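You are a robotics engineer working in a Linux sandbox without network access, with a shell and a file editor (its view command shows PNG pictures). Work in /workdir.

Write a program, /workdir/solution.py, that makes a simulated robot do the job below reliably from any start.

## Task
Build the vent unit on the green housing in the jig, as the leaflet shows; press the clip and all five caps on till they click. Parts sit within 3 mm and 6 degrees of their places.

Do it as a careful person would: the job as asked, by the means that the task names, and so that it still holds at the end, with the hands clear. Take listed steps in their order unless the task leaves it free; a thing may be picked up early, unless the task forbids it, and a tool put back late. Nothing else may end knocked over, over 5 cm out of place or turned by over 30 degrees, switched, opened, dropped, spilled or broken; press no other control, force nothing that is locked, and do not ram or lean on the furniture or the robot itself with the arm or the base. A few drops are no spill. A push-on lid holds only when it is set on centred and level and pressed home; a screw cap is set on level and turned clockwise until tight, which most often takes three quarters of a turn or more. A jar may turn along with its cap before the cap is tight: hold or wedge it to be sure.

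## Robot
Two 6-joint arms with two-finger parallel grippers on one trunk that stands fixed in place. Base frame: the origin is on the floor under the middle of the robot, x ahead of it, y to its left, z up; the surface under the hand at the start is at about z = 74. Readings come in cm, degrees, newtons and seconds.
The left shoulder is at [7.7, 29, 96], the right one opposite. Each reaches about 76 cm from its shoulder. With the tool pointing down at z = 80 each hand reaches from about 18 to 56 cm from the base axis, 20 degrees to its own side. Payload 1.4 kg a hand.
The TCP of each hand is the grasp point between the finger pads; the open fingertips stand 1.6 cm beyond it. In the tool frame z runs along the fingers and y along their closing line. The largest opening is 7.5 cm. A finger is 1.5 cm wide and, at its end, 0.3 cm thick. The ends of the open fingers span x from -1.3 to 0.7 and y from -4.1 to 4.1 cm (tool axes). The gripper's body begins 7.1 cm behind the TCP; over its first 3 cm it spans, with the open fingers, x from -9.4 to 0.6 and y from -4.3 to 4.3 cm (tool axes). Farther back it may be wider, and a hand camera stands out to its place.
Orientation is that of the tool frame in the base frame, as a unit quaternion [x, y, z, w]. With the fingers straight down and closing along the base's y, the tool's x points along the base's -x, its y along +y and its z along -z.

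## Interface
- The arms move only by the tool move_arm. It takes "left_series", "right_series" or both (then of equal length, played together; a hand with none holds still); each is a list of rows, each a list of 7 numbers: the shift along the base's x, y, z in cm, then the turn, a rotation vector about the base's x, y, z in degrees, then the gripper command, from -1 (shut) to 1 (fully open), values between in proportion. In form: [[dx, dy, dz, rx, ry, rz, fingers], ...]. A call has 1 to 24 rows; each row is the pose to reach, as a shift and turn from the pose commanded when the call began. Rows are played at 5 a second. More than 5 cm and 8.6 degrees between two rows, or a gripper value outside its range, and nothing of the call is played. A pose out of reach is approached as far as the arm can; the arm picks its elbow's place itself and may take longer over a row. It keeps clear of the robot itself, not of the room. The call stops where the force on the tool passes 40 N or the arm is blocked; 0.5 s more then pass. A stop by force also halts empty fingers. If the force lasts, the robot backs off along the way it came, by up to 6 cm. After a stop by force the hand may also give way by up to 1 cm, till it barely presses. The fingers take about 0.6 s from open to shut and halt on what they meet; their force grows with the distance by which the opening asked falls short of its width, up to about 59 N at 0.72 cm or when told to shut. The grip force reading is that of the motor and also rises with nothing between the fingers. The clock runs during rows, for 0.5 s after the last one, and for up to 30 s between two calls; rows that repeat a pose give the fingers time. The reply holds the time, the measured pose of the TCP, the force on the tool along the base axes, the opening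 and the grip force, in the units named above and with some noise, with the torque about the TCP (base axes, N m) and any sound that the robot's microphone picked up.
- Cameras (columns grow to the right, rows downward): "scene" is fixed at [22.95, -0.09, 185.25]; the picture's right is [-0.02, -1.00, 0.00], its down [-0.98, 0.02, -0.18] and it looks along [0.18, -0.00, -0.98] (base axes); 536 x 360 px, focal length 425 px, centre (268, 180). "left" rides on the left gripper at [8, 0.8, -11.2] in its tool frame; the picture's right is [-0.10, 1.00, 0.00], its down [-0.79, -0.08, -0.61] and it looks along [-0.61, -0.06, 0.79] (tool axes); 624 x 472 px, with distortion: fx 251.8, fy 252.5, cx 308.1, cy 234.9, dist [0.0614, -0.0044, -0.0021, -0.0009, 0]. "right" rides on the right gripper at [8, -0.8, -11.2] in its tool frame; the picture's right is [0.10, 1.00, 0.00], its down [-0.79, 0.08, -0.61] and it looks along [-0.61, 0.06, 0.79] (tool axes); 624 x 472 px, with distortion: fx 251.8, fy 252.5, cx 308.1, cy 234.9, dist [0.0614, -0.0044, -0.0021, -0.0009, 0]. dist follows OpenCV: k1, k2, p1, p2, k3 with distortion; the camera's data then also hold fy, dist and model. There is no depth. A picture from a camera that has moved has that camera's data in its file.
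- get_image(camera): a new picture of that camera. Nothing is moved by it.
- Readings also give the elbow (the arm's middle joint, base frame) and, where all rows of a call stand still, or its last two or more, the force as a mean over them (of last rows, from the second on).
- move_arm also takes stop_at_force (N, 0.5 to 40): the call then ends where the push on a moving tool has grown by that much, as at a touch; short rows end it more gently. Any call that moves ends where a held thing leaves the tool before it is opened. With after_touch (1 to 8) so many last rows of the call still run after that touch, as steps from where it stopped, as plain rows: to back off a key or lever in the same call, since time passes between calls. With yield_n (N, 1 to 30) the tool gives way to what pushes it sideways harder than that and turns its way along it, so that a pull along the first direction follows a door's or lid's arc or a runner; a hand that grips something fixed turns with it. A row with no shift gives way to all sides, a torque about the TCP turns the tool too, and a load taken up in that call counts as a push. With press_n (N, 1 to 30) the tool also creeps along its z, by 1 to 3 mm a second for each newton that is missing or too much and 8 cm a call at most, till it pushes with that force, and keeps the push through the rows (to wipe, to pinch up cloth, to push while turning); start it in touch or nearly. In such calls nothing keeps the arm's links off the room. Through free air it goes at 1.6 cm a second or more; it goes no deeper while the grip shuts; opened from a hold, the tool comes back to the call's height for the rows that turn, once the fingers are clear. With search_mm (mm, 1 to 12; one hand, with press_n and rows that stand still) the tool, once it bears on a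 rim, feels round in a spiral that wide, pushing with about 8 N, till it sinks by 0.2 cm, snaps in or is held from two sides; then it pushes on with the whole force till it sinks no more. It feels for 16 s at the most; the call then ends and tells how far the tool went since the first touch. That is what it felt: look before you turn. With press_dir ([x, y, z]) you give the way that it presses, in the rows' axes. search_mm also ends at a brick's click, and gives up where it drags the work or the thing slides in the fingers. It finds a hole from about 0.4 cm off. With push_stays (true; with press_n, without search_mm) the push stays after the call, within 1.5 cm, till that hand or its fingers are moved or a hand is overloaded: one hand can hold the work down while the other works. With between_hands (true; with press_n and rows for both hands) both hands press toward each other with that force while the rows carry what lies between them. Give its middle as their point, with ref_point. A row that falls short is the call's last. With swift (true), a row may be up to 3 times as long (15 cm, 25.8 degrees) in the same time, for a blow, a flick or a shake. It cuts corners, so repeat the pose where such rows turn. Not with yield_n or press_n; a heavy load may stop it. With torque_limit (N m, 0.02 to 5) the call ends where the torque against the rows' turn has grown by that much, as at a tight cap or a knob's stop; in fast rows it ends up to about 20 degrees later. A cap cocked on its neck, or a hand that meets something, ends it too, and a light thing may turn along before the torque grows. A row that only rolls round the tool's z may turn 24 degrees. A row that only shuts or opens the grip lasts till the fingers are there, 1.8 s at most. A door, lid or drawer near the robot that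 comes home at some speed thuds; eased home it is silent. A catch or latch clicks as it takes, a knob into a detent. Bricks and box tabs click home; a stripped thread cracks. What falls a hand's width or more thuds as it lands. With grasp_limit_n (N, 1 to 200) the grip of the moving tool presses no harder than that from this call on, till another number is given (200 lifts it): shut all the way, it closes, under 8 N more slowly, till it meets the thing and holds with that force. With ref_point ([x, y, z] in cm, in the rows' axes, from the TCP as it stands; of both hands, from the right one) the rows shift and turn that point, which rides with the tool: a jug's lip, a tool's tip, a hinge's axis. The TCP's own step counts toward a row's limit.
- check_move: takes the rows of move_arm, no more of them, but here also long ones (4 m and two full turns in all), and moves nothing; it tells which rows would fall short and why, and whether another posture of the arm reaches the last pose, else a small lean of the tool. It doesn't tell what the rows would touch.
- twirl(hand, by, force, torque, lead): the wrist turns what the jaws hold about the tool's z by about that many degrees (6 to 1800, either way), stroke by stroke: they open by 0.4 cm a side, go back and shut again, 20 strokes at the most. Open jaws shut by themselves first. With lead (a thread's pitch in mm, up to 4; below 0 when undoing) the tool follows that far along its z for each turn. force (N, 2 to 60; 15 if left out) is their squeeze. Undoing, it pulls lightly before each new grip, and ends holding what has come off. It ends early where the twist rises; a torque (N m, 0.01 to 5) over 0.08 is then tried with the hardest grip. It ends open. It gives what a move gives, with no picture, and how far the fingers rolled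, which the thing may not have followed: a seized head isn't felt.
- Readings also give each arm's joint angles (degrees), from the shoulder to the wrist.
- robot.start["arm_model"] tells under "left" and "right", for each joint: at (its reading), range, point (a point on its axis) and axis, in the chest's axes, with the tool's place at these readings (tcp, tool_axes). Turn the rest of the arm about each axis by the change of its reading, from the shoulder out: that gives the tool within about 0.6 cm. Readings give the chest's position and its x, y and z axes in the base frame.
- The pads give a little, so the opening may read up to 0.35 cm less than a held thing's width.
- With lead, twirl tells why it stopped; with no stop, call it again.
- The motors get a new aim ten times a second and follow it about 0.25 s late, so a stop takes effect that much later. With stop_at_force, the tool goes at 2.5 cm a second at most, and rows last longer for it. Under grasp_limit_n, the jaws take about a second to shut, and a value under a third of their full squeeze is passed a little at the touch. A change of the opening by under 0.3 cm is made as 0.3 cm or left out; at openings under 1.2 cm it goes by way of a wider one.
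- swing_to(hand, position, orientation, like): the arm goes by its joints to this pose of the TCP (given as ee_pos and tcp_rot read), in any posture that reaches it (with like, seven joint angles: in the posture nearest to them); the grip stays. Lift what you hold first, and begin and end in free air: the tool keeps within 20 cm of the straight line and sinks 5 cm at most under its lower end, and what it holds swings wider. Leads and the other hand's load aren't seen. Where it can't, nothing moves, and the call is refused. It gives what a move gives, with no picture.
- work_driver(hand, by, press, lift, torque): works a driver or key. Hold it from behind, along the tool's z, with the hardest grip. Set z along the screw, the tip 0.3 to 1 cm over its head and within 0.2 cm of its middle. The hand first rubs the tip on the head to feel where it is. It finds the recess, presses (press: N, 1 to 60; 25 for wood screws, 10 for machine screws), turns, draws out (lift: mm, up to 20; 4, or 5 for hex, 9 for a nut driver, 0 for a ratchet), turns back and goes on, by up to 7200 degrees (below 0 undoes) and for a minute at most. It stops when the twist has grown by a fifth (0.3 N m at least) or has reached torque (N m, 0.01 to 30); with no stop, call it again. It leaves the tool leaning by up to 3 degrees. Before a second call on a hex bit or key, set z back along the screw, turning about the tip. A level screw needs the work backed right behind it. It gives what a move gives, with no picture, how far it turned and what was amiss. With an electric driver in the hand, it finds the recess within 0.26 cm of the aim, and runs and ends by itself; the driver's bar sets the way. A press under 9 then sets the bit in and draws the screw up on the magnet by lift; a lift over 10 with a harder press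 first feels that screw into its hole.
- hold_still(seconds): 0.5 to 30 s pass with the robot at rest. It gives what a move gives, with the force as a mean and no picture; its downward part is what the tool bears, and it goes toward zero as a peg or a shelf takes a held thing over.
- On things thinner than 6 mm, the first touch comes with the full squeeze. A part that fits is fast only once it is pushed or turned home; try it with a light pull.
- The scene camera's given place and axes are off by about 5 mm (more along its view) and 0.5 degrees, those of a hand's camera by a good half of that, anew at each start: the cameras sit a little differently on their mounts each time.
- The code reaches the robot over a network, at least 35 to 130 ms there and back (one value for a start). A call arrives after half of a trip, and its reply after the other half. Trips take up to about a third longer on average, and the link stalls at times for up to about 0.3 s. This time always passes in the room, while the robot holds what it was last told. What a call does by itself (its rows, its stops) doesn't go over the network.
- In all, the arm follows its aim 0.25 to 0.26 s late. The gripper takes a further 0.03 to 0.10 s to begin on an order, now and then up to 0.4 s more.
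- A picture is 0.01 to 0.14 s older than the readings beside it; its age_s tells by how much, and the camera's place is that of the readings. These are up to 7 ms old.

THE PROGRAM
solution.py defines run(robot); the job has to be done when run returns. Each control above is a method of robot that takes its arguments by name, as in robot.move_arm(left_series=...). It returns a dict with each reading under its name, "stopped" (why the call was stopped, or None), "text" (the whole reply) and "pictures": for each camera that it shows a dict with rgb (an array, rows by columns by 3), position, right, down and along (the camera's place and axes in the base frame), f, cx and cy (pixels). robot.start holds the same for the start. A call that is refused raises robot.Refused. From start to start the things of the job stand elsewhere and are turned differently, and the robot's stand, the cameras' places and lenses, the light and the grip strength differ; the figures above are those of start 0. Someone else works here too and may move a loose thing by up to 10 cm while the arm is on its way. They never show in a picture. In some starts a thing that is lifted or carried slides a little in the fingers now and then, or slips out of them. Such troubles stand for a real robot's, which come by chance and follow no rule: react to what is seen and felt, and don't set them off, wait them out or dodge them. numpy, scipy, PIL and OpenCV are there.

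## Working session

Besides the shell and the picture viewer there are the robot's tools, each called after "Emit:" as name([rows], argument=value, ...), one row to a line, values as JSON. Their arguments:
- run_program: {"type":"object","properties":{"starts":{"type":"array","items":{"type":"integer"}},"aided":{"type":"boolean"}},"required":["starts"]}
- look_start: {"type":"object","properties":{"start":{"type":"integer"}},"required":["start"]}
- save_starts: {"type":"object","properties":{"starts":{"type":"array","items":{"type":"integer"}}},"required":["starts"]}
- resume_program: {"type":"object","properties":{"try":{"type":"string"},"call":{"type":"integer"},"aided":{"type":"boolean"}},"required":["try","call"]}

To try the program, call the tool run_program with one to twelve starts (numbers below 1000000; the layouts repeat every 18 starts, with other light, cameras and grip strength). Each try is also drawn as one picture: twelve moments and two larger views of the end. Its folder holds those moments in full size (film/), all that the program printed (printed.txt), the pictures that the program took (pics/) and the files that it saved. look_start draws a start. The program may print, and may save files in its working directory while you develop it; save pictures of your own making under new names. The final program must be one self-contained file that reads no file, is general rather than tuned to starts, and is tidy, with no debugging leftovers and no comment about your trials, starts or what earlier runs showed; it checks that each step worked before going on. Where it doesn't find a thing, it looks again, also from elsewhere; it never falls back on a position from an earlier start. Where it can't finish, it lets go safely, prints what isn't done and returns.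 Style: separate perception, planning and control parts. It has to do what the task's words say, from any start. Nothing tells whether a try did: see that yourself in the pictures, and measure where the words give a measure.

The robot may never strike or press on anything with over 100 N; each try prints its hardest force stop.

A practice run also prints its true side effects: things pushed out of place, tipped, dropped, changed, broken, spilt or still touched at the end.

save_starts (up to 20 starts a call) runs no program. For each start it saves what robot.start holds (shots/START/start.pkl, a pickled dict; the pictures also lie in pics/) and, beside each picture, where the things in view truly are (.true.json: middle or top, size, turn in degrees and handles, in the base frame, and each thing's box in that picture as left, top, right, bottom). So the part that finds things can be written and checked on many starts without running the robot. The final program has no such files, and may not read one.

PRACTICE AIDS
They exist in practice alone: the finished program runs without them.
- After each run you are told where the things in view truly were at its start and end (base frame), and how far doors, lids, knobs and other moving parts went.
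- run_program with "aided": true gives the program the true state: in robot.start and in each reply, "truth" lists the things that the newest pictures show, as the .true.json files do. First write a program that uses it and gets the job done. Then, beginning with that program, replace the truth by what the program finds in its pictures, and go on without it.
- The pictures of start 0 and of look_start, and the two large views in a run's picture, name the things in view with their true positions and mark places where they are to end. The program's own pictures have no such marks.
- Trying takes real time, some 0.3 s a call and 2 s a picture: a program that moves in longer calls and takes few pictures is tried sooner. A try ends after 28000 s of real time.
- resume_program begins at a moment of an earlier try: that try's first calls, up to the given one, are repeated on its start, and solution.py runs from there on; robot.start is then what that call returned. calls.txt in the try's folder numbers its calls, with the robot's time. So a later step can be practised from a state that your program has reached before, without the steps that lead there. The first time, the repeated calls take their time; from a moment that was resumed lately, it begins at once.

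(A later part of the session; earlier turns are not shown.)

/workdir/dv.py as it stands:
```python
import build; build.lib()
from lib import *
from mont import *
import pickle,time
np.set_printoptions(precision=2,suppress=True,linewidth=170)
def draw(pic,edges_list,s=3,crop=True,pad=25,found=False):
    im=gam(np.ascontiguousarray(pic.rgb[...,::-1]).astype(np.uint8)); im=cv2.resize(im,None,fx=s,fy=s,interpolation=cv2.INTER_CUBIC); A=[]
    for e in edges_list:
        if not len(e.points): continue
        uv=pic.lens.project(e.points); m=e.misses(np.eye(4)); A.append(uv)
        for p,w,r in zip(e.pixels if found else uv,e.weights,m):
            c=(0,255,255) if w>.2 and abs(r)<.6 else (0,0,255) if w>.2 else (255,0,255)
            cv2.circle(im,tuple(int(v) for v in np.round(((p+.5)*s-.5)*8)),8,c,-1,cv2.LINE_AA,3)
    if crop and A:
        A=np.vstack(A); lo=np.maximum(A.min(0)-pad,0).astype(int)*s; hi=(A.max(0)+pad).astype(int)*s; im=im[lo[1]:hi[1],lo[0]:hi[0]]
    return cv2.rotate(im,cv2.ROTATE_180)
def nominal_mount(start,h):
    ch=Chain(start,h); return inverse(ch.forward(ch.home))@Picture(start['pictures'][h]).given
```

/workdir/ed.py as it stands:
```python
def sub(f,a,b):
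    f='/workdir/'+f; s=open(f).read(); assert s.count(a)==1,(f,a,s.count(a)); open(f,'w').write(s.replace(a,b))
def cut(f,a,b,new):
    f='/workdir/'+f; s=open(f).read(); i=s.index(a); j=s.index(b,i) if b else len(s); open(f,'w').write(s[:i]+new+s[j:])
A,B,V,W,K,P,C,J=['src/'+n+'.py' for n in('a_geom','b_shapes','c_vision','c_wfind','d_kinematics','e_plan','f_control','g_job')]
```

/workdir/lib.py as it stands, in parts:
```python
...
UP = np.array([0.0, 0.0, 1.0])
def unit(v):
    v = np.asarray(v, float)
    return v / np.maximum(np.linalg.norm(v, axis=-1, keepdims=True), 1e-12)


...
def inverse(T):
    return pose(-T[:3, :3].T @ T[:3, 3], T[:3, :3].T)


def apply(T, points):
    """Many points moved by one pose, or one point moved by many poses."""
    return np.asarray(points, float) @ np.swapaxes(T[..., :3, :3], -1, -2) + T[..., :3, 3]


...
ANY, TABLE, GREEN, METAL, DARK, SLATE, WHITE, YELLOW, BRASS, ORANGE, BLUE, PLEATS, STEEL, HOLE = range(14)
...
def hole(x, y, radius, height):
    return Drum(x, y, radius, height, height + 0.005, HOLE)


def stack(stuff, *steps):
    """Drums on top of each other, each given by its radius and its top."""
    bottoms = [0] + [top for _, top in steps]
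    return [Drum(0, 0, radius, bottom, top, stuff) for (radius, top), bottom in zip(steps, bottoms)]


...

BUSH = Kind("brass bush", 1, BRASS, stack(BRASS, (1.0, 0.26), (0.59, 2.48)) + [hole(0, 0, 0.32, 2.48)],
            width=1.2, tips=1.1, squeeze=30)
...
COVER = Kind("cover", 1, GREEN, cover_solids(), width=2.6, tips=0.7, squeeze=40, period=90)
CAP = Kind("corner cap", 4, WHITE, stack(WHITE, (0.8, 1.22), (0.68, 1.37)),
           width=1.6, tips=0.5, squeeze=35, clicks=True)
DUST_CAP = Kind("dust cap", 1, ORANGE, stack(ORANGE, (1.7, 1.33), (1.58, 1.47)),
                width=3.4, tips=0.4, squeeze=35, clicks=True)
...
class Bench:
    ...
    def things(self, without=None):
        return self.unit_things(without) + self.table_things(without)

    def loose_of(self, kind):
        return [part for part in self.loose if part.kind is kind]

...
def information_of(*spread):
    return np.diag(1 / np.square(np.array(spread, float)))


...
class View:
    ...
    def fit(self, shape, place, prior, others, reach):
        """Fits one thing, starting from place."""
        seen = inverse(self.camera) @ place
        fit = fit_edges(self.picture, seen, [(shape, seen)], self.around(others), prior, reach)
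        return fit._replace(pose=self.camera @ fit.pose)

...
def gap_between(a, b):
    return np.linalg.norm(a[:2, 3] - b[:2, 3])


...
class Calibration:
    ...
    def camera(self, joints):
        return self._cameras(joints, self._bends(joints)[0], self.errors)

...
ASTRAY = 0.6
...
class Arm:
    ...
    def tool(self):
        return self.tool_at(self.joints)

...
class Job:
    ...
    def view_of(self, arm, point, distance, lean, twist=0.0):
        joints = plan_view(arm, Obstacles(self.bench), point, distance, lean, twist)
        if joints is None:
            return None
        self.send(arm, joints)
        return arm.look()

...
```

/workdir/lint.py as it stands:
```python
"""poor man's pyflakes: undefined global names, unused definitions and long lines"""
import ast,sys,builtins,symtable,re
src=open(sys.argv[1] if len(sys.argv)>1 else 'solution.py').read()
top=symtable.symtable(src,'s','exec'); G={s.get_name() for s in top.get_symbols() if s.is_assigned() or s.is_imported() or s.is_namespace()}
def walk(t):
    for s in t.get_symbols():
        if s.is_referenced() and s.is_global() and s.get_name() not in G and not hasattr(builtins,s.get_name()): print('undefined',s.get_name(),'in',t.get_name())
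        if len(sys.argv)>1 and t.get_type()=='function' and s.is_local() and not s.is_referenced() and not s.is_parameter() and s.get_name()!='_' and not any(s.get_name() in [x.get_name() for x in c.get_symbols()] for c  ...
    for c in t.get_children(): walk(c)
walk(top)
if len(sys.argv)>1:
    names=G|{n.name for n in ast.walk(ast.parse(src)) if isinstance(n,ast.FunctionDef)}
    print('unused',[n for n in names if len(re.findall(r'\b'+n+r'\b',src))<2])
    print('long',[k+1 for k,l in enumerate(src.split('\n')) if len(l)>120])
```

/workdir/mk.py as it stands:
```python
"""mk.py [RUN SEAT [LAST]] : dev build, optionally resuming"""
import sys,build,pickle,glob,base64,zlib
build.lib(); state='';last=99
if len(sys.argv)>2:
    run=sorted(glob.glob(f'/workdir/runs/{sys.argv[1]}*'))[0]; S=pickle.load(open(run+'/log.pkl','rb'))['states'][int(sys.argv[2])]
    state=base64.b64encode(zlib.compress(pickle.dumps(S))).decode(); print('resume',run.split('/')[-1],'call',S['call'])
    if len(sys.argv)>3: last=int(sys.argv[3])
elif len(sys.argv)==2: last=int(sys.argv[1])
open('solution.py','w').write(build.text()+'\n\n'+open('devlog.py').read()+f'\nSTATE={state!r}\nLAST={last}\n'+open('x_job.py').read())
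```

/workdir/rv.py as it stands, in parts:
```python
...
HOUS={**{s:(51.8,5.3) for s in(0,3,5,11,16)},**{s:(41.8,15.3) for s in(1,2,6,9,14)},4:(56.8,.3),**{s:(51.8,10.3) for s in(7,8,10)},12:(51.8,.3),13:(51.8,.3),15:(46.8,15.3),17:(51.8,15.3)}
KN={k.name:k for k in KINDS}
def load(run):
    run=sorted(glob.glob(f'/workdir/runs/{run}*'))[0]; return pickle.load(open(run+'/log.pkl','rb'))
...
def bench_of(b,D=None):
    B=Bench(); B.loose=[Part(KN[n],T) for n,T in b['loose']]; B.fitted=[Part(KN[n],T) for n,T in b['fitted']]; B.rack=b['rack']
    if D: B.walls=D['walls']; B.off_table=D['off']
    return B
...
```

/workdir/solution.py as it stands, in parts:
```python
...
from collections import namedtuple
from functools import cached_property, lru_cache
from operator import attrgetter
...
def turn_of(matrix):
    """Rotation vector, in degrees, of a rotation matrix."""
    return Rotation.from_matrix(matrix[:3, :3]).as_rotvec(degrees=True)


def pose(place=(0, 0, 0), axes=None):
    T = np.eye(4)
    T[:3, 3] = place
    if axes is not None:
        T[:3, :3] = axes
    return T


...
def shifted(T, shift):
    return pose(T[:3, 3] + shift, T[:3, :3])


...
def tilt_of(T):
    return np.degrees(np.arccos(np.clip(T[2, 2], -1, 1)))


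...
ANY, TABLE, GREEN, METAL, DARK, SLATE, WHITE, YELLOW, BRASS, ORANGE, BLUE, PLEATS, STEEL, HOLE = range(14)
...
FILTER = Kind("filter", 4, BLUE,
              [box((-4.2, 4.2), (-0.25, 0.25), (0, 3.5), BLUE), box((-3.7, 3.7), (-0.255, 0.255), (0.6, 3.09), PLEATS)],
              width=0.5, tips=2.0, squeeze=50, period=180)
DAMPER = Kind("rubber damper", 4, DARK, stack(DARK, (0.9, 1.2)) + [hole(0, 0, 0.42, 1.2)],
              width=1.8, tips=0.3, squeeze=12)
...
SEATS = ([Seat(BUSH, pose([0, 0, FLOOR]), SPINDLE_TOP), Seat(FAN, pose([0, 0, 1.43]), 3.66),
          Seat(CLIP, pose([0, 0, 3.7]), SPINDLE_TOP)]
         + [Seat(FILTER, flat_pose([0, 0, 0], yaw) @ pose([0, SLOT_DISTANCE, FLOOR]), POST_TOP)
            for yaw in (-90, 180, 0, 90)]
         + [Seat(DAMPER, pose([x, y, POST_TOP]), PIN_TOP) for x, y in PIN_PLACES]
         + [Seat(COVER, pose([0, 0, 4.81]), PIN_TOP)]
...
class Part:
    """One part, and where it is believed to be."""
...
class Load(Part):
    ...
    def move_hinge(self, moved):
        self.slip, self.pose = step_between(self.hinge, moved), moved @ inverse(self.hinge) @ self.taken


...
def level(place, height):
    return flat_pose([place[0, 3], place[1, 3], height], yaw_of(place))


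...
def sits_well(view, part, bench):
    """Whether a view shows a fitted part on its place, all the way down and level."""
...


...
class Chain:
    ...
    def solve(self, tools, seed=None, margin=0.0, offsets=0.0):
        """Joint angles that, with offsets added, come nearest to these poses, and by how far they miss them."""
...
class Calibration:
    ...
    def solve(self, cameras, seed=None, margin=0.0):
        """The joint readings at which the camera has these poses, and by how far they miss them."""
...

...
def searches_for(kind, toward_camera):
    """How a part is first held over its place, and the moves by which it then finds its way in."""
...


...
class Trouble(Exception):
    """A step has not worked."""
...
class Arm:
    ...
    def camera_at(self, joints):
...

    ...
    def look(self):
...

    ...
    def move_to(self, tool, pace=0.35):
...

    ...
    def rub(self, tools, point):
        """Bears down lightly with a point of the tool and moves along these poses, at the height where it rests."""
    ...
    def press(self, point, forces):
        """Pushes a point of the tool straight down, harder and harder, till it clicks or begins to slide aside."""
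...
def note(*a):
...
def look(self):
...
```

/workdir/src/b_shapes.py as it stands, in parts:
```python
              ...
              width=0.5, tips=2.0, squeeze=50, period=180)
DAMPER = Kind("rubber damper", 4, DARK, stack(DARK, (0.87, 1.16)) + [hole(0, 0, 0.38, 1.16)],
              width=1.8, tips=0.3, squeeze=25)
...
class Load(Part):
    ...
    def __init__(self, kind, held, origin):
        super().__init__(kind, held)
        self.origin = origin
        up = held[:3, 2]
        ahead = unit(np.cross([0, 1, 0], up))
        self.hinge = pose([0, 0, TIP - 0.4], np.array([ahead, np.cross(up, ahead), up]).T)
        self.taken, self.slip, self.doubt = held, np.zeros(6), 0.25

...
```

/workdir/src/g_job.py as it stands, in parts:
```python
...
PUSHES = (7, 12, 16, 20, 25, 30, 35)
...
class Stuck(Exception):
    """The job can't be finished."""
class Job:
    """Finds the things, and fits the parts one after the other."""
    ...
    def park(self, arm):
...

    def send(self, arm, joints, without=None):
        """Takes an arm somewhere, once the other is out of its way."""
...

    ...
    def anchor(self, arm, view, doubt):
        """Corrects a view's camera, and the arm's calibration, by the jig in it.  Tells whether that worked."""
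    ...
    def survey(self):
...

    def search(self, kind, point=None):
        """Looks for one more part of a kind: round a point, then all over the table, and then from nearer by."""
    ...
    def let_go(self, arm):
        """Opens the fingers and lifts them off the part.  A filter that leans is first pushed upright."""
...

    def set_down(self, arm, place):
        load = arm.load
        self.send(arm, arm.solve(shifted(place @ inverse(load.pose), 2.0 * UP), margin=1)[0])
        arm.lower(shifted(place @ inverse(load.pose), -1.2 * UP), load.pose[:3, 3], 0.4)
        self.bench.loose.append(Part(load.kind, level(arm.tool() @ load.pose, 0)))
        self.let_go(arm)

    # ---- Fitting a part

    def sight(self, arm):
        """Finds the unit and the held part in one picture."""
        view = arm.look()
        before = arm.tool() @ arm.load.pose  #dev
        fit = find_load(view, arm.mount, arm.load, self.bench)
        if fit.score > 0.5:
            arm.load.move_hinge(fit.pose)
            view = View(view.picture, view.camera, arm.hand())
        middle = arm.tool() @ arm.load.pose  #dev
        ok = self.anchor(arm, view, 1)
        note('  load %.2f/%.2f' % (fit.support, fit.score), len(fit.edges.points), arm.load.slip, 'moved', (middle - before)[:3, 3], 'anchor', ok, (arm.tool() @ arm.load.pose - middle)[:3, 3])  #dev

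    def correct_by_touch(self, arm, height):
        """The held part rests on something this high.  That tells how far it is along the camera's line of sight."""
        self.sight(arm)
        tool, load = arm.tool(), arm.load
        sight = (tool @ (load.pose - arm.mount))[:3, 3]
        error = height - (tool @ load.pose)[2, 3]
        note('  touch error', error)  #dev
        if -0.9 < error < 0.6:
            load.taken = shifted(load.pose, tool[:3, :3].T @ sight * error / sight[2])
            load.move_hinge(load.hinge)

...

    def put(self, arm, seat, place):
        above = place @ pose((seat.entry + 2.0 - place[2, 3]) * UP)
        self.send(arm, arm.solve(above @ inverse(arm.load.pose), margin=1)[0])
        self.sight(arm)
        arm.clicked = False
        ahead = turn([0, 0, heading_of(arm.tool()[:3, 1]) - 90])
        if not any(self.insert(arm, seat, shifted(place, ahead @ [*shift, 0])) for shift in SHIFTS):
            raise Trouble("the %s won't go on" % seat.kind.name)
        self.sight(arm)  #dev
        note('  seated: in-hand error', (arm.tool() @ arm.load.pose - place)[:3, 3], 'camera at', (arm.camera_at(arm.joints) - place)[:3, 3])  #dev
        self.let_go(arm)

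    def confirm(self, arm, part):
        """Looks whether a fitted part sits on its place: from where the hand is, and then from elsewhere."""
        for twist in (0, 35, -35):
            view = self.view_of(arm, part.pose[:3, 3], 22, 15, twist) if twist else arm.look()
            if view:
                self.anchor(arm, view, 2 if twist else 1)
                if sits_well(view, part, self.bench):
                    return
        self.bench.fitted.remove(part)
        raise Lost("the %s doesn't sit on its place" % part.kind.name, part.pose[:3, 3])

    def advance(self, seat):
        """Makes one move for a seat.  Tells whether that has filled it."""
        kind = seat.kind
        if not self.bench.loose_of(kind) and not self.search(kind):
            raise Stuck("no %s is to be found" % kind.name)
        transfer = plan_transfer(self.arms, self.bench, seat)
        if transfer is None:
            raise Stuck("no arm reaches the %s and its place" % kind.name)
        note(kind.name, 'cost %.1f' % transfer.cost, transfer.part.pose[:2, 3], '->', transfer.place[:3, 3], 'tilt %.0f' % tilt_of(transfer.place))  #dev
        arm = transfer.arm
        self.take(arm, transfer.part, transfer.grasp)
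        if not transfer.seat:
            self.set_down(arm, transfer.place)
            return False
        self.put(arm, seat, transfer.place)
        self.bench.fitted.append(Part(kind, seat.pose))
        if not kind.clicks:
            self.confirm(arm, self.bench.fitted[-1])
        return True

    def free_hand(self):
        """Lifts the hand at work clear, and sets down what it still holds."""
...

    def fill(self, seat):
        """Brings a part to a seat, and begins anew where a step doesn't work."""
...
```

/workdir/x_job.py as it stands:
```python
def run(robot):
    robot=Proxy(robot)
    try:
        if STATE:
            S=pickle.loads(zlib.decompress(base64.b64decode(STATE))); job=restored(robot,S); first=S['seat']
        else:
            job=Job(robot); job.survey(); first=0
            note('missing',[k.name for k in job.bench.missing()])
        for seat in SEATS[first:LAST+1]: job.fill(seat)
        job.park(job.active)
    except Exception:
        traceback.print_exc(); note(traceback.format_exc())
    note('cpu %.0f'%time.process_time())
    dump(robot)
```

```bash
cd /workdir && cat > e2.py <<'E'
from ed import *
sub(B,'stack(WHITE, (0.8, 1.22), (0.68, 1.37))','stack(WHITE, (0.79, 1.21), (0.67, 1.35))')
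sub(B,'stack(ORANGE, (1.7, 1.33), (1.58, 1.47))','stack(ORANGE, (1.67, 1.31), (1.55, 1.45))')
sub(B,'stack(BRASS, (1.0, 0.26), (0.59, 2.48)) + [hole(0, 0, 0.32, 2.48)]','stack(BRASS, (0.99, 0.26), (0.585, 2.46)) + [hole(0, 0, 0.32, 2.46)]')
E
python3 e2.py; cat > t29.py <<'E'
"""depth at the pick: by touch, by size, against truth"""
from rv import *
import lib
CZ={'brass bush':1.24,'spindle clip':.465,'rubber damper':.6,'corner cap':.685,'dust cap':.735}
R=[]
for run in sys.argv[1:]:
    D=load(run); H=np.array(HOUS[int(glob.glob(f'runs/{run}*')[0].split('start')[1])%18]+(74,)); V=D['views']
    for u0,u,v in zip(V,V[1:],V[2:]):
        if not v['load'] or u['load'] or not v['truth'] or v['load'][0] not in CZ: continue
        k=KN[v['load'][0]]; view=view_of(v); tool=view.camera@inverse(v['mount']); c=apply(tool@v['taken'],CZ[k.name]*UP)
        T=[t for t in v['truth'] if k.name==t['name']]
        if not T: continue
        t=min(T,key=lambda t:np.linalg.norm(np.array(t['centre'])-H-c)); P=np.array(t['centre'])-H
        if np.linalg.norm(P-c)>1.5: continue
        s=unit(P-view.camera[:3,3]); e0=(c-P)@s
        B=bench_of(u['bench'],D); w=view_of(u); f0=[f for f in D['fits'] if f['n']==u['n']][0]; Q=w.camera@f0['pose']; p=min(B.loose_of(k),key=lambda p:gap_between(p.pose,Q))
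        s2=unit(Q[:3,3]-w.camera[:3,3]); out=[]
        for sw,hs in ((.01,2),(.1,.15),(.1,.3)):
            lib.SWELL=sw; f=w.fit(k.shape,p.pose,information_of(2,2,hs,.3,.3,3),B.things(p),8); out.append(e0+(f.pose-Q)[:3,3]@s2)
        lib.SWELL=.3
        w0=view_of(u0); f1=[f for f in D['fits'] if f['n']==u0['n']][0]; Q0=w0.camera@f1['pose']; s0=unit(Q0[:3,3]-w0.camera[:3,3])
        a=np.linalg.lstsq(np.array([s2,-s0]).T,(Q0-Q)[:3,3],rcond=None)[0]; out.append(e0+a[0])
        R.append([e0]+out); print(run[:3]+run[-2:],'p%-3d'%v['n'],v['side'][0],k.name[-6:].ljust(6),'elev %2.0f'%np.degrees(np.arcsin(-s[2])),'touch %5.2f'%e0,'size,mixed,mixed,parallax',np.array(out),'%.2f'%f.score)
print(np.mean(R,0),np.std(R,0))
E
python3 t29.py 016 017 018 019 020 021_start18 021_start22 022
```

```text
01616 p10  l e clip elev 58 touch  0.15 size,mixed,mixed,parallax [0.73 0.38 0.57 0.62] 0.87
01717 p5   l e clip elev 57 touch -0.17 size,mixed,mixed,parallax [0.34 0.01 0.18 0.22] 0.85
01717 p37  l damper elev 58 touch -0.06 size,mixed,mixed,parallax [-0.44 -0.24 -0.36  0.21] 0.88
01717 p45  l damper elev 55 touch -0.16 size,mixed,mixed,parallax [-0.49 -0.31 -0.42 -3.99] 0.90
01717 p51  r damper elev 51 touch -0.13 size,mixed,mixed,parallax [-0.34 -0.24 -0.3   0.32] 0.85
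01717 p57  r damper elev 32 touch -0.45 size,mixed,mixed,parallax [-0.66 -0.59 -0.63 -0.41] 0.81
01919 p15  l damper elev 57 touch -0.14 size,mixed,mixed,parallax [-0.54 -0.34 -0.46  0.6 ] 0.87
01919 p21  l damper elev 51 touch -0.39 size,mixed,mixed,parallax [-0.65 -0.52 -0.6   0.04] 0.93
01919 p29  r damper elev 45 touch -0.22 size,mixed,mixed,parallax [-0.31 -0.27 -0.29  0.42] 0.79
01919 p35  r damper elev 28 touch -0.40 size,mixed,mixed,parallax [-0.47 -0.44 -0.45 -0.11] 0.82
01919 p49  l er cap elev 52 touch -0.02 size,mixed,mixed,parallax [ 0.15  0.06  0.11 -0.11] 1.00
01919 p57  l er cap elev 57 touch -0.07 size,mixed,mixed,parallax [ 0.19  0.03  0.11 -0.68] 0.95
01919 p63  r er cap elev 44 touch -0.18 size,mixed,mixed,parallax [ 0.12 -0.03  0.06 -0.01] 0.84
01919 p69  r er cap elev 28 touch -0.26 size,mixed,mixed,parallax [-0.13 -0.18 -0.16 -0.12] 0.85
01919 p77  l st cap elev 44 touch -0.23 size,mixed,mixed,parallax [-0.08 -0.1  -0.09  0.05] 0.92
02020 p3   l er cap elev 51 touch -0.07 size,mixed,mixed,parallax [0.1  0.01 0.06 0.03] 0.93
02020 p10  l er cap elev 57 touch  0.23 size,mixed,mixed,parallax [ 0.4   0.3   0.36 -0.03] 0.95
02020 p15  r er cap elev 45 touch -0.05 size,mixed,mixed,parallax [-0.01 -0.03 -0.02 -0.55] 0.84
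02020 p22  l er cap elev 57 touch -0.05 size,mixed,mixed,parallax [ 0.21  0.06  0.14 -0.4 ] 0.95
02020 p27  l st cap elev 44 touch -0.41 size,mixed,mixed,parallax [-0.3  -0.32 -0.31 -0.24] 0.93
02118 p20  r s bush elev 31 touch -0.03 size,mixed,mixed,parallax [-0.07 -0.06 -0.07  1.04] 0.92
02122 p25  r s bush elev 32 touch  0.10 size,mixed,mixed,parallax [0.53 0.37 0.47 1.06] 0.90
02122 p37  r e clip elev 25 touch  0.02 size,mixed,mixed,parallax [-0.01 -0.   -0.    0.42] 0.98
02222 p30  r damper elev 21 touch  0.13 size,mixed,mixed,parallax [-0.37 -0.28 -0.34  0.18] 0.66
02222 p36  l damper elev 21 touch -0.43 size,mixed,mixed,parallax [-0.47 -0.45 -0.45  0.02] 0.90
02222 p50  l damper elev 20 touch -0.62 size,mixed,mixed,parallax [-0.74 -0.71 -0.72 -0.32] 0.83
02222 p65  l damper elev 22 touch -0.38 size,mixed,mixed,parallax [-0.5  -0.47 -0.49 -0.05] 0.83
02222 p80  l damper elev 22 touch -0.37 size,mixed,mixed,parallax [-0.43 -0.4  -0.41  0.09] 0.87
02222 p95  l damper elev 21 touch -0.36 size,mixed,mixed,parallax [-0.58 -0.53 -0.56 -0.35] 0.88
02222 p110 l damper elev 21 touch -0.35 size,mixed,mixed,parallax [-0.43 -0.4  -0.42 -0.11] 0.87
[-0.18 -0.18 -0.19 -0.18 -0.07] [0.2  0.38 0.28 0.33 0.83]
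```

```bash
cd /workdir && cat > e3.py <<'E'
from ed import *
sub(B,'stack(DARK, (0.87, 1.16)) + [hole(0, 0, 0.38, 1.16)]','stack(DARK, (0.875, 1.17)) + [hole(0, 0, 0.38, 1.17)]')
sub(B,'held, np.zeros(6), 0.25','held, np.zeros(6), 0.35')
cut(J,'    def set_down(self','    # ---- Fitting a part','''    def set_down(self, arm, place):
        load = arm.load
        tool = place @ inverse(load.pose if load.kind is FILTER else load.taken)
        self.send(arm, arm.solve(shifted(tool, 2.5 * UP), margin=1)[0])
        arm.lower(shifted(tool, -1.2 * UP), load.pose[:3, 3], 0.4)
        self.bench.loose.append(Part(load.kind, level(arm.tool() @ load.pose, place[2, 3])))
        self.let_go(arm)

''')
sub(J,'''        if fit.score > 0.5:
            arm.load''','''        if max(fit.score, fit.support) > 0.5 and fit.score > 0.35:
            arm.load''')
cut(J,'    def correct_by_touch(self','    def put(self','''    def correct_by_touch(self, arm, height, leeway):
        """The held part rests on something this high, or has sunk in by up to leeway.

        That tells how far it is along the camera's line of sight.
        """
        self.sight(arm)
        tool, load = arm.tool(), arm.load
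        sight = unit((tool @ (load.pose - arm.mount))[:3, 3])
        error = height - (tool @ load.pose)[2, 3]
        note('  touch error', error, error / sight[2])  #dev
        if error < leeway and abs(error / sight[2]) < 1.1:
            load.taken, load.doubt = shifted(load.pose, tool[:3, :3].T @ sight * error / sight[2]), 0.1
            load.move_hinge(load.hinge)

    def is_in(self, arm, place):
        """Whether the held part has got down to its place; a large one has to be seen to be down all round."""
        load = arm.load
        miss = (arm.tool() @ load.pose - place)[:3, 3]
        if miss[2] > 0.35 or np.linalg.norm(miss[:2]) > ASTRAY:
            return False
        if load.kind.small:
            return True
        self.sight(arm)
        rim = load.kind.shape.high * [(1, 0, 0), (-1, 0, 0), (0, 1, 0), (0, -1, 0)]
        note('  rim', (apply(arm.tool() @ load.pose, rim) - apply(place, rim))[:, 2])  #dev
        return (apply(arm.tool() @ load.pose, rim) - apply(place, rim))[:, 2].max() < 0.5

    def insert(self, arm, seat, place):
        """One go at putting the held part on its seat.  Tells whether it has got there."""
        load, bottom = arm.load, place[2, 3]
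        first, searches = searches_for(load.kind, apply(inverse(place), arm.camera_at(arm.joints)[:3, 3]))
        mouth = seat.entry + load.kind.radius * abs(first[2, 0])

        def at(height, move=first):
            return shifted(place, (height - bottom) * UP) @ move @ inverse(load.pose)

        def lower(height, step, move=first, **how):
            return arm.lower(at(height, move), load.pose[:3, 3], step, **how)

        def miss():
            return (arm.tool() @ load.pose - place)[:3, 3]

        def where():  #dev
            P = arm.tool() @ load.pose  #dev
            return np.r_[(P - place)[:2, 3], P[2, 3], turn_of(P @ inverse(place))]  #dev

        arm.move_to(at(seat.entry + 2.0))
        lower(mouth + 0.7, 0.45)
        self.sight(arm)
        if load.kind is not FILTER and tilt_of(inverse(load.pose) @ load.taken) > 12:
            raise Trouble("the %s has turned in the fingers" % load.kind.name)
        free = lower(mouth + 0.25, 0.15, tolerance=0.06, patience=0.45)
        note('  gate', free, where())  #dev
        for count, moves in enumerate([[first]] + searches):
            if count:
                if load.kind.small:
                    self.correct_by_touch(arm, seat.entry, 0.4 * (count - 1))
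                arm.rub([at(bottom, move) for move in moves], load.pose[:3, 3])
                note('  stir', where())  #dev
            if lower(seat.entry - 0.7, 0.3, moves[-1], steering=0, patience=0.45):
                lower(bottom - (0 if load.kind is DAMPER else 0.6), 0.5, moves[-1], steering=0)
            note('  down', where(), arm.drag)  #dev
            if load.kind.clicks and not arm.clicked and miss()[2] < 0.6:
                arm.press(load.pose[:3, 3], PUSHES)
                note('  press', arm.clicked, where(), arm.opening)  #dev
            if arm.clicked if load.kind.clicks else (count or load.kind is not FILTER) and self.is_in(arm, place):
                return True
            if np.linalg.norm(miss()[:2]) > ASTRAY + 0.3:
                break
        return False

''')
cut(J,'    def confirm(self','    def advance(self','''    def confirm(self, arm, part):
        """Looks whether a fitted part sits on its place: from where the hand is, and then from elsewhere."""
        views = [(arm, 0)] + [(viewer, twist) for viewer in sorted(self.arms, key=lambda other: other is not arm)
                              for twist in (35, -35)]
        for viewer, twist in views:
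            view = self.view_of(viewer, part.pose[:3, 3], 22, 15, twist) if twist else arm.look()
            if view:
                self.anchor(viewer, view, 2 if twist else 1)
                if sits_well(view, part, self.bench):
                    return
        self.bench.fitted.remove(part)
        why = "the %s doesn't sit on its place" % part.kind.name
        raise Trouble(why) if self.search(part.kind, part.pose[:3, 3]) else Stuck(why)

''')
open('src/g_job.py','a').write('''

    def withdraw(self):
        """Leaves the work with empty hands, well clear of it."""
        if self.active is not None:
            with suppress(Trouble, self.robot.Refused):
                if self.active.load:
                    self.free_hand()
            with suppress(Trouble, self.robot.Refused):
                self.park(self.active)


def run(robot):
    job = Job(robot)
    try:
        job.survey()
        for seat in SEATS:
            job.fill(seat)
    except (Stuck, Trouble, robot.Refused) as why:
        print("Stopping:", why)
    job.withdraw()
    left = [seat.kind.name for seat in SEATS[len(job.bench.fitted):]]
    print("Not fitted: " + ", ".join(left) if left else "The vent unit is built; the clip and all five caps clicked.")
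''')
sub(A,'from functools import','from contextlib import suppress\nfrom functools import')
E
tail -c 200 src/g_job.py | cat -A | tail -3; python3 e3.py; tail -32 src/g_job.py | head -12
python3 - <<'E'
s=open('/workdir/x_job.py').read()
s=s.replace("""        job.park(job.active)
    except Exception:
        traceback.print_exc(); note(traceback.format_exc())
""","""        print('DONE')
    except Exception:
        traceback.print_exc(); note(traceback.format_exc())
    try: job.withdraw()
    except Exception: traceback.print_exc()
""")
open('/workdir/x_job.py','w').write(s)
E
python3 mk.py 022 8 && python3 lint.py solution.py | grep -v "unused local"
```

```text
                if isinstance(trouble, Lost):$
                    self.search(seat.kind, trouble.point)$
        raise Stuck("the %s can't be fitted" % seat.kind.name)$
                if self.advance(seat):
                    return
            except Trouble as trouble:
                print("Beginning this step anew:", trouble)
                note('  TROUBLE', trouble)  #dev
                self.free_hand()
                if isinstance(trouble, Lost):
                    self.search(seat.kind, trouble.point)
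        raise Stuck("the %s can't be fitted" % seat.kind.name)


    def withdraw(self):
resume 022_start22 call 410
unused ['os', '__getattr__', 'TIP_FRONT']
long [990, 1247, 1492, 1503, 1615, 1676, 1714, 1796, 1821, 1882, 1894, 1901, 1902, 1911, 1915, 1923, 1931, 1932, 1933, 1938, 1941, 1951]
```

```bash
cd /workdir && python3 - <<'E'
from ed import *
sub(J,'''kind.name)


    def withdraw''','''kind.name)

    def withdraw''')
E
python3 mk.py 022 8
```

```text
resume 022_start22 call 410
```

Emit:
resume_program(try="022_start22", call=410, aided=true)

```text
start 22: the program ran to its end; ended at 1192 s after 412 calls; force stops 8, the hardest at 40 N; side effects: none; picture: runs/023_start22/film.png
truly, at the start (base frame, cm): brass bush middle [36.7, -10.5, 75.2], turned 8.0 degrees; fan wheel middle [63.3, -25.2, 75.1], turned -90.0 degrees; pleated filter middle [65.8, 33.0, 76.9], turned 0.0 degrees; rubber damper middle [52.3, -17.7, 74.6], turned 7.0 degrees; pleated filter middle [65.8, 28.5, 76.9], turned 0.0 degrees; rubber damper middle [54.9, -13.1, 74.6], turned -23.0 degrees; pleated filter middle [65.8, 24.0, 76.9], turned 0.0 degrees; rubber damper middle [48.6, -29.4, 74.6], turned 166.0 degrees; pleated filter middle [65.8, 19.5, 76.9], turned 0.0 degrees; rubber damper middle [40.6, -17.0, 74.6], turned 62.0 degrees; slotted vent cover middle [47.5, 38.2, 75.0], turned 94.0 degrees; spindle clip middle [41.9, -4.0, 74.5], turned 26.0 degrees; corner cap middle [42.0, -29.4, 74.7], turned 80.0 degrees; corner cap middle [73.0, -19.6, 74.7], turned 175.0 degrees; corner cap middle [50.9, -13.8, 74.7], turned 81.0 degrees; corner cap middle [51.6, -36.7, 74.7], turned 122.0 degrees
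truly, at the end (base frame, cm): fan wheel middle [56.8, 0.2, 76.6], turned -70.0 degrees; pleated filter middle [56.7, -6.2, 76.9], turned 0.0 degrees; rubber damper middle [62.3, -5.4, 78.2], turned -13.0 degrees; pleated filter middle [56.7, 6.5, 76.9], turned 0.0 degrees; pleated filter middle [50.4, 0.2, 76.9], turned -90.0 degrees; rubber damper middle [62.3, 5.8, 78.2], turned 93.0 degrees; slotted vent cover middle [56.8, 0.2, 79.8], turned 0.0 degrees; spindle clip middle [56.7, 0.2, 78.2], turned 16.0 degrees; corner cap middle [62.3, -5.4, 79.8], turned 73.0 degrees; corner cap middle [62.4, 5.8, 79.8], turned -167.0 degrees; dust cap middle [52.3, -50.6, 74.7], turned -11.0 degrees; vent housing middle [56.7, 0.2, 77.4], turned -90.0 degrees; leaflet middle [89.2, 2.7, 87.3], turned -101.0 degrees
f self.advance(seat):
       ~~~~~~~~~~~~^^^^^^
  File "solution.py", line 1823, in advance
    self.take(arm, transfer.part, transfer.grasp)
    ~~~~~~~~~^^^^^^^^^^^^^^^^^^^^^^^^^^^^^^^^^^^^
  File "solution.py", line 1664, in take
    self.send(arm, arm.solve(shifted(part.pose @ grasp, 6 * UP), margin=MARGIN)[0])
    ~~~~~~~~~^^^^^^^^^^^^^^^^^^^^^^^^^^^^^^^^^^^^^^^^^^^^^^^^^^^^^^^^^^^^^^^^^^^^^^
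  File "solution.py", line 1569, in send
    arm.travel(Obstacles(self.bench, without), joints)
    ~~~~~~~~~~^^^^^^^^^^^^^^^^^^^^^^^^^^^^^^^^^^^^^^^^
  File "solution.py", line 1452, in travel
    self.follow(way)
    ~~~~~~~~~~~^^^^^
  File "solution.py", line 1444, in follow
    self.play_all(np.vstack([rows[:-1], [rows[-1] + self.LAG * heading] * 2, rows[-1:]]))
    ~~~~~~~~~~~~~^^^^^^^^^^^^^^^^^^^^^^^^^^^^^^^^^^^^^^^^^^^^^^^^^^^^^^^^^^^^^^^^^^^^^^^^
  File "solution.py", line 1438, in play_all
    raise Trouble("the %s arm was stopped: %s" % (self.side, stopped))
<run_path>.Trouble: the right arm was stopped: stopped in row 7 (right hand): the force on the tool passed its limit at 40 N (the readings are from after the stop); the commanded pose is now the measured one

During handling of the above exception, another exception occurred:

Traceback (most recent call last):
  File "solution.py", line 1960, in run
    for seat in SEATS[first:LAST+1]: job.fill(seat)
                                     ~~~~~~~~^^^^^^
  File "solution.py", line 1933, in fill
    note('=== seat', k); return _fill(self, seat)
                                ~~~~~^^^^^^^^^^^^
  File "solution.py", line 1849, in fill
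    self.free_hand()
    ~~~~~~~~~~~~~~^^
  File "solution.py", line 1836, in free_hand
    arm.move_to(shifted(arm.tool(), 3 * UP))
    ~~~~~~~~~~~^^^^^^^^^^^^^^^^^^^^^^^^^^^^^
  File "solution.py", line 1455, in move_to
    self.follow(straight_way(self, self.aim, tool), pace)
    ~~~~~~~~~~~^^^^^^^^^^^^^^^^^^^^^^^^^^^^^^^^^^^^^^^^^^
  File "solution.py", line 1444, in follow
    self.play_all(np.vstack([rows[:-1], [rows[-1] + self.LAG * heading] * 2, rows[-1:]]))
    ~~~~~~~~~~~~~^^^^^^^^^^^^^^^^^^^^^^^^^^^^^^^^^^^^^^^^^^^^^^^^^^^^^^^^^^^^^^^^^^^^^^^^
  File "solution.py", line 1438, in play_all
    raise Trouble("the %s arm was stopped: %s" % (self.side, stopped))
<run_path>.Trouble: the right arm was stopped: stopped in row 8 (right hand): the force on the tool passed its limit at 40 N (the readings are from after the stop); the commanded pose is now the measured one
```

```bash
cd /workdir; cut -c1-170 runs/023_start22/notes.txt | grep -v "push" | head -220
```

```text
[c410 p0 t0] === seat 8
[c410 p0 t0] rubber damper cost 8.1 [-16.63 -16.96] -> [5.6  5.6  4.11] tilt 0
[c413 p1 t623]   measure 0.99/0.87 [ 0.33 -0.39  0.12]
[c421 p1 t633]   table True 0.26
[c423 p2 t635]   measure 0.99/0.82 [ 0.1  -0.17  0.  ]
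[c428 p2 t641]   take left lean 37 err [ 0.05 -0.04 -0.04] [ 0.07 -0.03 -0.15] open 1.54
[c430 p3 t645]   load 0.67/0.53 60 [ 0.21  0.   -0.1   0.17 -1.31 -0.02] moved [ 0.2  -0.11 -0.1 ] anchor True [-0.1  -0.23  0.03]
[c436 p4 t652]   load 0.72/0.54 57 [ 0.26 -0.01 -0.11  0.07 -1.15 -0.01] moved [ 0.03 -0.04 -0.02] anchor True [-0.02  0.03 -0.14]
[c440 p4 t656]   gate True [ 0.04 -0.    6.13 -0.09  0.15 -0.02]
[c444 p4 t660]   down [ 0.25 -0.08  5.71 -0.31 -0.19 -0.05] 0.30
[c445 p5 t660]   load 0.82/0.55 58 [ 0.17 -0.02 -0.08  0.06 -1.25  0.01] moved [-0.08  0.03  0.03] anchor True [-0.03 -0.    0.13]
[c445 p5 t660]   touch error 0.13 -0.33
[c447 p5 t667]   stir [-0.11 -0.02  4.56  0.06  0.33 -0.1 ]
[c455 p5 t675]   down [-0.07 -0.11  4.02  0.02  0.01 -0.17] 0.42
[c456 p6 t675]   load 0.63/0.67 42 [ 0.02  0.01 -0.03 -0.02 -0.51 -0.02] moved [-0.13  0.11  0.06] anchor True [ 0.09  0.1  -0.02]
[c456 p6 t675]   seated: in-hand error [-0.1   0.11 -0.06] camera at [-11.53   7.72   6.07]
[c460 p7 t680]   fitted 0.83 [ 0.    0.04 -0.01  0.09  0.26  0.  ]
[c460 p7 t680] === seat 9
[c460 p7 t680] rubber damper cost 4.6 [ -9.04 -30.72] -> [-5.6  -5.6   3.61] tilt 0
[c463 p8 t692]   measure 0.99/0.93 [0.32 0.56 0.05]
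[c473 p8 t704]   table True -0.45
[c475 p9 t705]   measure 0.99/0.79 [-0.29  0.04  0.  ]
[c477 p9 t709]   take right lean 14 err [ 0.14 -0.02  0.01] [ 0.06 -0.03 -0.03] open 1.52
[c479 p10 t713]   load 0.85/0.51 47 [ 0.1   0.02  0.01  0.   -1.45 -0.01] moved [ 0.12 -0.02  0.01] anchor True [ 0.3  -0.   -0.32]
[c484 p11 t718]   load 0.82/0.55 51 [ 0.07  0.01  0.03 -0.02 -1.31 -0.01] moved [-0.03 -0.    0.02] anchor True [ 0.12 -0.03  0.24]
[c489 p11 t723]   gate True [-0.04  0.01  6.16 -0.22 -0.34 -0.  ]
[c497 p11 t731]   down [ 0.04 -0.01  3.58 -0.11 -0.79 -0.11] 0.30
[c498 p12 t731]   load 0.79/0.79 39 [-0.1  -0.    0.19  0.13  1.24 -0.01] moved [-0.2   0.06  0.17] anchor True [ 0.11 -0.04  0.19]
[c498 p12 t731]   seated: in-hand error [-0.06  0.01  0.33] camera at [-9.98  2.43 10.47]
[c502 p13 t737]   fitted 0.89 [-0.03  0.03  0.05 -0.32 -1.49  0.  ]
[c502 p13 t737] === seat 10
[c502 p13 t737] rubber damper cost 5.6 [ -4.57 -18.44] -> [-5.6   5.6   3.61] tilt 0
[c504 p14 t743]   measure 0.99/0.93 [0.28 0.19 0.05]
[c513 p14 t754]   table True -0.31
[c515 p15 t756]   measure 0.99/0.80 [-0.39 -0.13 -0.  ]
[c518 p15 t760]   take right lean 27 err [ 0.04  0.03 -0.15] [-0.    0.05 -0.16] open 1.54
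[c520 p16 t764]   load 0.96/0.57 47 [ 0.08  0.    0.05 -0.03 -0.7   0.  ] moved [0.06 0.07 0.05] anchor True [ 0.19 -0.26  0.02]
[c527 p17 t771]   load 0.78/0.50 52 [ 0.15  0.02  0.01 -0.01 -0.54 -0.01] moved [ 0.03  0.07 -0.04] anchor True [ 0.01 -0.21  0.04]
[c534 p17 t778]   gate True [-0.02 -0.04  5.99  0.08  0.5  -0.16]
[c537 p17 t781]   down [ 0.04  0.13  5.82  0.27  0.34 -0.1 ] 0.30
[c538 p18 t781]   load 0.83/0.48 52 [ 0.13  0.01  0.01 -0.03 -0.91 -0.  ] moved [-0.   -0.02  0.01] anchor True [ 0.05 -0.08  0.17]
[c538 p18 t781]   touch error 0.01 -0.01
[c540 p18 t788]   stir [-0.06 -0.08  4.74 -0.35  0.18 -0.06]
[c554 p18 t801]   down [ 0.08 -0.02  3.69 -0.05 -0.12 -0.12] 0.43
[c555 p19 t801]   load 0.54/0.45 42 [-0.09 -0.    0.12  0.01  0.   -0.  ] moved [-0.14 -0.18  0.11] anchor True [-0.12 -0.03  0.08]
[c555 p19 t801]   seated: in-hand error [-0.18 -0.24  0.27] camera at [ -7.07 -10.15   7.97]
[c559 p20 t807]   fitted 0.80 [-0.03 -0.01  0.1   0.37  0.68 -0.  ]
[c559 p20 t807] === seat 11
[c559 p20 t807] cover cost 5.9 [-9.62 38.51] -> [0.   0.   4.81] tilt 0
[c562 p21 t816]   measure 1.00/0.96 [ 0.42 -0.38  0.09]
[c564 p22 t819]   measure 0.97/0.83 [0.08 0.02 0.05]
[c568 p22 t824]   take left lean 32 err [-0.03 -0.03 -0.03] [0.17 0.13 0.04] open 2.46
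[c570 p23 t828]   load 0.67/0.85 350 [-0.1   0.01  0.05  0.28 -0.55  0.14] moved [-0.06  0.07  0.05] anchor True [-0.01 -0.    0.07]
[c575 p24 t834]   load 0.92/0.93 351 [-0.1   0.    0.05  0.24 -0.55  0.17] moved [-0. -0.  0.] anchor True [-0.01  0.07 -0.11]
[c580 p24 t839]   gate True [-0.03  0.06  6.03  0.17  0.41 -0.08]
[c584 p24 t843]   down [ 0.04 -0.11  5.88 -0.09  0.14 -0.12] 0.30
[c586 p24 t849]   stir [-0.13  0.1   4.84  0.3   0.28 -0.09]
[c593 p24 t856]   down [-0.09  0.04  4.78  0.12 -0.06 -0.08] 0.33
[c594 p25 t856]   load 0.94/0.92 269 [-0.11  0.01  0.06  0.04 -1.55  0.92] moved [ 0.01 -0.02  0.  ] anchor True [0.04 0.03 0.08]
[c594 p25 t856]   rim [ 0.17 -0.06  0.15 -0.04]
[c595 p26 t856]   load 0.92/0.90 271 [-0.11  0.01  0.06  0.04 -1.55  0.92] moved [-0.  0. -0.] anchor True [-0.01  0.01  0.01]
[c595 p26 t856]   seated: in-hand error [-0.04  0.06  0.07] camera at [-9.42  9.23  7.57]
[c599 p27 t862]   fitted 0.76 [ 0.01 -0.02  0.01 -0.08 -0.32  0.61]
[c599 p27 t862] === seat 12
[c599 p27 t862] corner cap cost 6.5 [ -5.91 -14.16] -> [ 5.6  -5.6   5.07] tilt 0
[c602 p28 t874]   measure 0.85/0.93 [0.23 0.15 0.03]
[c612 p28 t886]   table True -0.39
[c614 p29 t888]   measure 0.79/0.86 [-0.41 -0.64 -0.01]
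[c619 p29 t894]   take right lean 37 err [-0.01  0.1  -0.22] [-0.03  0.1  -0.23] open 1.48
[c621 p30 t899]   load 0.54/0.70 43 [-0.22  0.03  0.05  0.22  0.21 -0.05] moved [-0.21 -0.08  0.05] anchor True [ 0.08  0.03 -0.07]
[c627 p31 t905]   load 0.61/0.74 47 [-0.28  0.03  0.08  0.18  0.07 -0.06] moved [-0.05 -0.03  0.03] anchor True [-0.03 -0.07  0.04]
[c630 p31 t908]   gate True [-0.04  0.01  6.28  0.25 -0.37  0.02]
[c634 p31 t912]   down [ 0.26  0.17  5.63  0.59 -1.05  0.05] 0.48
[c636 p31 t914]     reply move_arm heard: snap
[c637 p31 t916]   press True [ 0.16  0.1   5.27  0.35 -0.83  0.09] 1.48
[c638 p32 t916]   load 0.83/0.91 47 [-0.32  0.03  0.13 -0.14 -0.25 -0.08] moved [-0.04 -0.02  0.04] anchor True [ 0.04  0.05 -0.19]
[c638 p32 t916]   seated: in-hand error [0.17 0.14 0.06] camera at [-10.42  -7.36   5.45]
[c641 p32 t921] === seat 13
[c641 p32 t921] corner cap cost 1.5 [ -5.81 -38.13] -> [-15.  -6.   0.] tilt 0
[c643 p33 t927]   measure 0.90/0.91 [ 0.86  0.31 -0.01]
[c652 p33 t938]   table True -0.28
[c654 p34 t940]   measure 0.88/0.91 [-0.09  0.21 -0.  ]
[c657 p34 t944]   take right lean 7 err [ 0.03 -0.08 -0.1 ] [-0.08 -0.13 -0.36] open 1.48
[c672 p34 t965] corner cap cost 7.0 [-15.02  -6.03] -> [5.6  5.6  5.07] tilt 0
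[c675 p35 t975]   measure 0.90/0.94 [-0.01 -0.33  0.06]
[c683 p35 t985]   table True 0.22
[c685 p36 t987]   measure 0.81/0.89 [ 0.15 -0.15  0.  ]
[c691 p36 t994]   take left lean 37 err [ 0.02  0.01 -0.13] [-0.03  0.01 -0.18] open 1.50
[c693 p37 t998]   load 0.52/0.63 35 [ 0.02 -0.   -0.06 -0.09 -0.35 -0.  ] moved [ 0.02 -0.01 -0.06] anchor True [ 0.   -0.16 -0.02]
[c700 p38 t1005]   load 0.52/0.63 35 [ 0.02 -0.01 -0.06 -0.07 -0.37 -0.  ] moved [ 0. -0. -0.] anchor True [-0.01 -0.03  0.03]
[c705 p38 t1010]   gate True [ 0.03 -0.13  6.27 -0.04 -0.04  0.02]
[c708 p38 t1012]   down [ 0.1  -0.03  5.87 -0.12 -0.05  0.11] 0.30
[c709 p39 t1012]   load 0.51/0.62 34 [ 0.02 -0.01 -0.06 -0.11 -0.2  -0.  ] moved [-0.  0.  0.] anchor True [-0.01  0.08  0.04]
[c709 p39 t1012]   touch error 0.08 -0.20
[c711 p39 t1020]   stir [-0.06 -0.05  5.43 -0.11  0.06 -0.04]
[c715 p39 t1024]   down [ 0.09 -0.07  5.26 -0.38 -0.32 -0.02] 0.30
[c717 p39 t1026]     reply move_arm heard: snap
[c718 p39 t1028]   press True [ 0.07 -0.    5.23 -0.3  -0.26 -0.04] 1.50
[c719 p40 t1028]   load 0.44/0.57 35 [-0.02 -0.   -0.03 -0.05  0.09 -0.  ] moved [-0.04  0.02  0.02] anchor True [-0.06 -0.01 -0.  ]
[c719 p40 t1028]   seated: in-hand error [-0.03  0.01  0.18] camera at [-12.81   5.54   6.09]
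[c722 p40 t1034] === seat 14
[c722 p40 t1034] corner cap cost 3.9 [-15.07 -29.41] -> [-5.6  -5.6   5.07] tilt 0
[c726 p41 t1045]   measure 0.79/0.83 [ 0.56 -0.61 -0.1 ]
[c735 p41 t1056]   table True -0.34
[c737 p42 t1058]   measure 0.37/0.58 [-0.03 -0.31 -0.  ]
[c741 p42 t1063]   take right lean 14 err [-0.05  0.13  0.  ] [0.02 0.12 0.01] open 1.48
[c743 p43 t1068]   load 0.91/0.94 35 [-0.15  0.01  0.05  0.04  0.22 -0.04] moved [-0.13 -0.07  0.05] anchor True [0.14 0.06 0.08]
[c748 p44 t1073]   load 0.82/0.86 37 [-0.13  0.02  0.05  0.07  0.31 -0.07] moved [ 0.    0.02 -0.  ] anchor True [-0.02 -0.06  0.04]
[c753 p44 t1078]   gate True [0.04 0.03 6.26 0.05 0.07 0.07]
[c760 p44 t1085]     reply move_arm heard: snap
[c760 p44 t1085]   down [ 0.11  0.09  4.99  0.13 -0.04 -0.02] 0.51
[c761 p45 t1085]   load 0.71/0.77 22 [-0.07  0.03  0.    0.15  0.26 -0.08] moved [ 0.05  0.04 -0.05] anchor True [-0.07 -0.04  0.21]
[c761 p45 t1085]   seated: in-hand error [0.09 0.09 0.09] camera at [-8.21 -5.94 10.6 ]
[c764 p45 t1090] === seat 15
[c764 p45 t1090] corner cap cost 8.5 [ 16.36 -20.  ] -> [-18.   6.   0.] tilt 0
[c766 p46 t1095]   measure 0.74/0.80 [ 0.37 -0.14  0.13]
[c776 p46 t1107]   table True -0.22
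[c777 p46 t1112]     reply move_arm stopped in row 21 (right hand): the force on the tool passed its limit at 40 N (the readings are from after the stop); the commanded p
[c779 p46 t1114]   TROUBLE the right arm was stopped: stopped in row 21 (right hand): the force on the tool passed its limit at 40 N (the readings are from after the stop
[c781 p46 t1118] corner cap cost 10.7 [ 18.55 -19.67] -> [-18.   6.   0.] tilt 0
[c784 p47 t1125]   measure 0.82/0.92 [-1.48 -0.31  0.23]
[c794 p47 t1138]   table True -0.31
[c796 p47 t1144]     reply move_arm stopped in row 11 (right hand): the force on the tool passed its limit at 40 N (the readings are from after the stop); the commanded p
[c798 p47 t1146]   TROUBLE the right arm was stopped: stopped in row 11 (right hand): the force on the tool passed its limit at 40 N (the readings are from after the stop
[c799 p47 t1148] corner cap cost 18.3 [ 19.9  -19.29] -> [-18.   6.   0.] tilt 0
[c800 p47 t1152]     reply move_arm stopped in row 5 (right hand): the force on the tool passed its limit at 40 N (the readings are from after the stop); the commanded po
[c802 p47 t1154]   TROUBLE the right arm was stopped: stopped in row 5 (right hand): the force on the tool passed its limit at 40 N (the readings are from after the stop)
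[c803 p47 t1156] corner cap cost 18.3 [ 19.9  -19.29] -> [-18.   6.   0.] tilt 0
[c804 p47 t1160]     reply move_arm stopped in row 5 (right hand): the force on the tool passed its limit at 40 N (the readings are from after the stop); the commanded po
[c806 p47 t1162]   TROUBLE the right arm was stopped: stopped in row 5 (right hand): the force on the tool passed its limit at 40 N (the readings are from after the stop)
[c808 p47 t1166] corner cap cost 18.3 [ 19.9  -19.29] -> [-18.   6.   0.] tilt 0
[c809 p47 t1170]     reply move_arm stopped in row 9 (right hand): the force on the tool passed its limit at 40 N (the readings are from after the stop); the commanded po
[c811 p47 t1173]   TROUBLE the right arm was stopped: stopped in row 9 (right hand): the force on the tool passed its limit at 40 N (the readings are from after the stop)
[c813 p47 t1177] corner cap cost 18.3 [ 19.9  -19.29] -> [-18.   6.   0.] tilt 0
[c814 p47 t1181]     reply move_arm stopped in row 7 (right hand): the force on the tool passed its limit at 40 N (the readings are from after the stop); the commanded po
[c816 p47 t1183]   TROUBLE the right arm was stopped: stopped in row 7 (right hand): the force on the tool passed its limit at 40 N (the readings are from after the stop)
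[c817 p47 t1186]     reply move_arm stopped in row 8 (right hand): the force on the tool passed its limit at 40 N (the readings are from after the stop); the commanded po
[c819 p47 t1188] Traceback (most recent call last):
  File "solution.py", line 1844, in fill
    if self.advance(seat):
       ~~~~~~~~~~~~^^^^^^
  File "solution.py", line 1823, in advance
    self.take(arm, transfer.part, transfer.grasp)
    ~~~~~~~~~^^^^^^^^^^^^^^^^^^^^^^^^^^^^^^^^^^^^
  File "solution.py", line 1664, in take
    self.send(arm, arm.solve(shifted(part.pose @ grasp, 6 * UP), margin=MARGIN)[0])
    ~~~~~~~~~^^^^^^^^^^^^^^^^^^^^^^^^^^^^^^^^^^^^^^^^^^^^^^^^^^^^^^^^^^^^^^^^^^^^^^
  File "solution.py", line 1569, in send
    arm.travel(Obstacles(self.bench, without), joints)
    ~~~~~~~~~~^^^^^^^^^^^^^^^^^^^^^^^^^^^^^^^^^^^^^^^^
  File "solution.py", line 1452, in travel
    self.follow(way)
    ~~~~~~~~~~~^^^^^
  File "solution.py", line 1444, in follow
    self.play_all(np.vstack([rows[:-1], [rows[-1] + self.LAG * heading] * 2, rows[-1:]]))
    ~~~~~~~~~~~~~^^^^^^^^^^^^^^^^^^^^^^^^^^^^^^^^^^^^^^^^^^^^^^^^^^^^^^^^^^^^^^^^^^^^^^^^
  File "solution.py", line 1438, in play_all
    raise Trouble("the %s arm was stopped: %s" % (self.side, stopped))
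<run_path>.Trouble: the right arm was stopped: stopped in row 7 (right hand): the force on the tool passed its limit at 40 N (the readings are from after the stop); the c

During handling of the above exception, another exception occurred:

Traceback (most recent call last):
  File "solution.py", line 1960, in run
    for seat in SEATS[first:LAST+1]: job.fill(seat)
                                     ~~~~~~~~^^^^^^
  File "solution.py", line 1933, in fill
    note('=== seat', k); return _fill(self, seat)
                                ~~~~~^^^^^^^^^^^^
  File "solution.py", line 1849, in fill
    self.free_hand()
    ~~~~~~~~~~~~~~^^
  File "solution.py", line 1836, in free_hand
    arm.move_to(shifted(arm.tool(), 3 * UP))
    ~~~~~~~~~~~^^^^^^^^^^^^^^^^^^^^^^^^^^^^^
  File "solution.py", line 1455, in move_to
    self.follow(straight_way(self, self.aim, tool), pace)
    ~~~~~~~~~~~^^^^^^^^^^^^^^^^^^^^^^^^^^^^^^^^^^^^^^^^^^
  File "solution.py", line 1444, in follow
    self.play_all(np.vstack([rows[:-1], [rows[-1] + self.LAG * heading] * 2, rows[-1:]]))
    ~~~~~~~~~~~~~^^^^^^^^^^^^^^^^^^^^^^^^^^^^^^^^^^^^^^^^^^^^^^^^^^^^^^^^^^^^^^^^^^^^^^^^
  File "solution.py", line 1438, in play_all
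    raise Trouble("the %s arm was stopped: %s" % (self.side, stopped))
<run_path>.Trouble: the right arm was stopped: stopped in row 8 (right hand): the force on the tool passed its limit at 40 N (the readings are from after the stop); the c

[c820 p47 t1190]     reply move_arm stopped in row 6 (right hand): the force on the tool passed its limit at 40 N (the readings are from after the stop); the commanded po
[c822 p47 t1192] cpu 46
```

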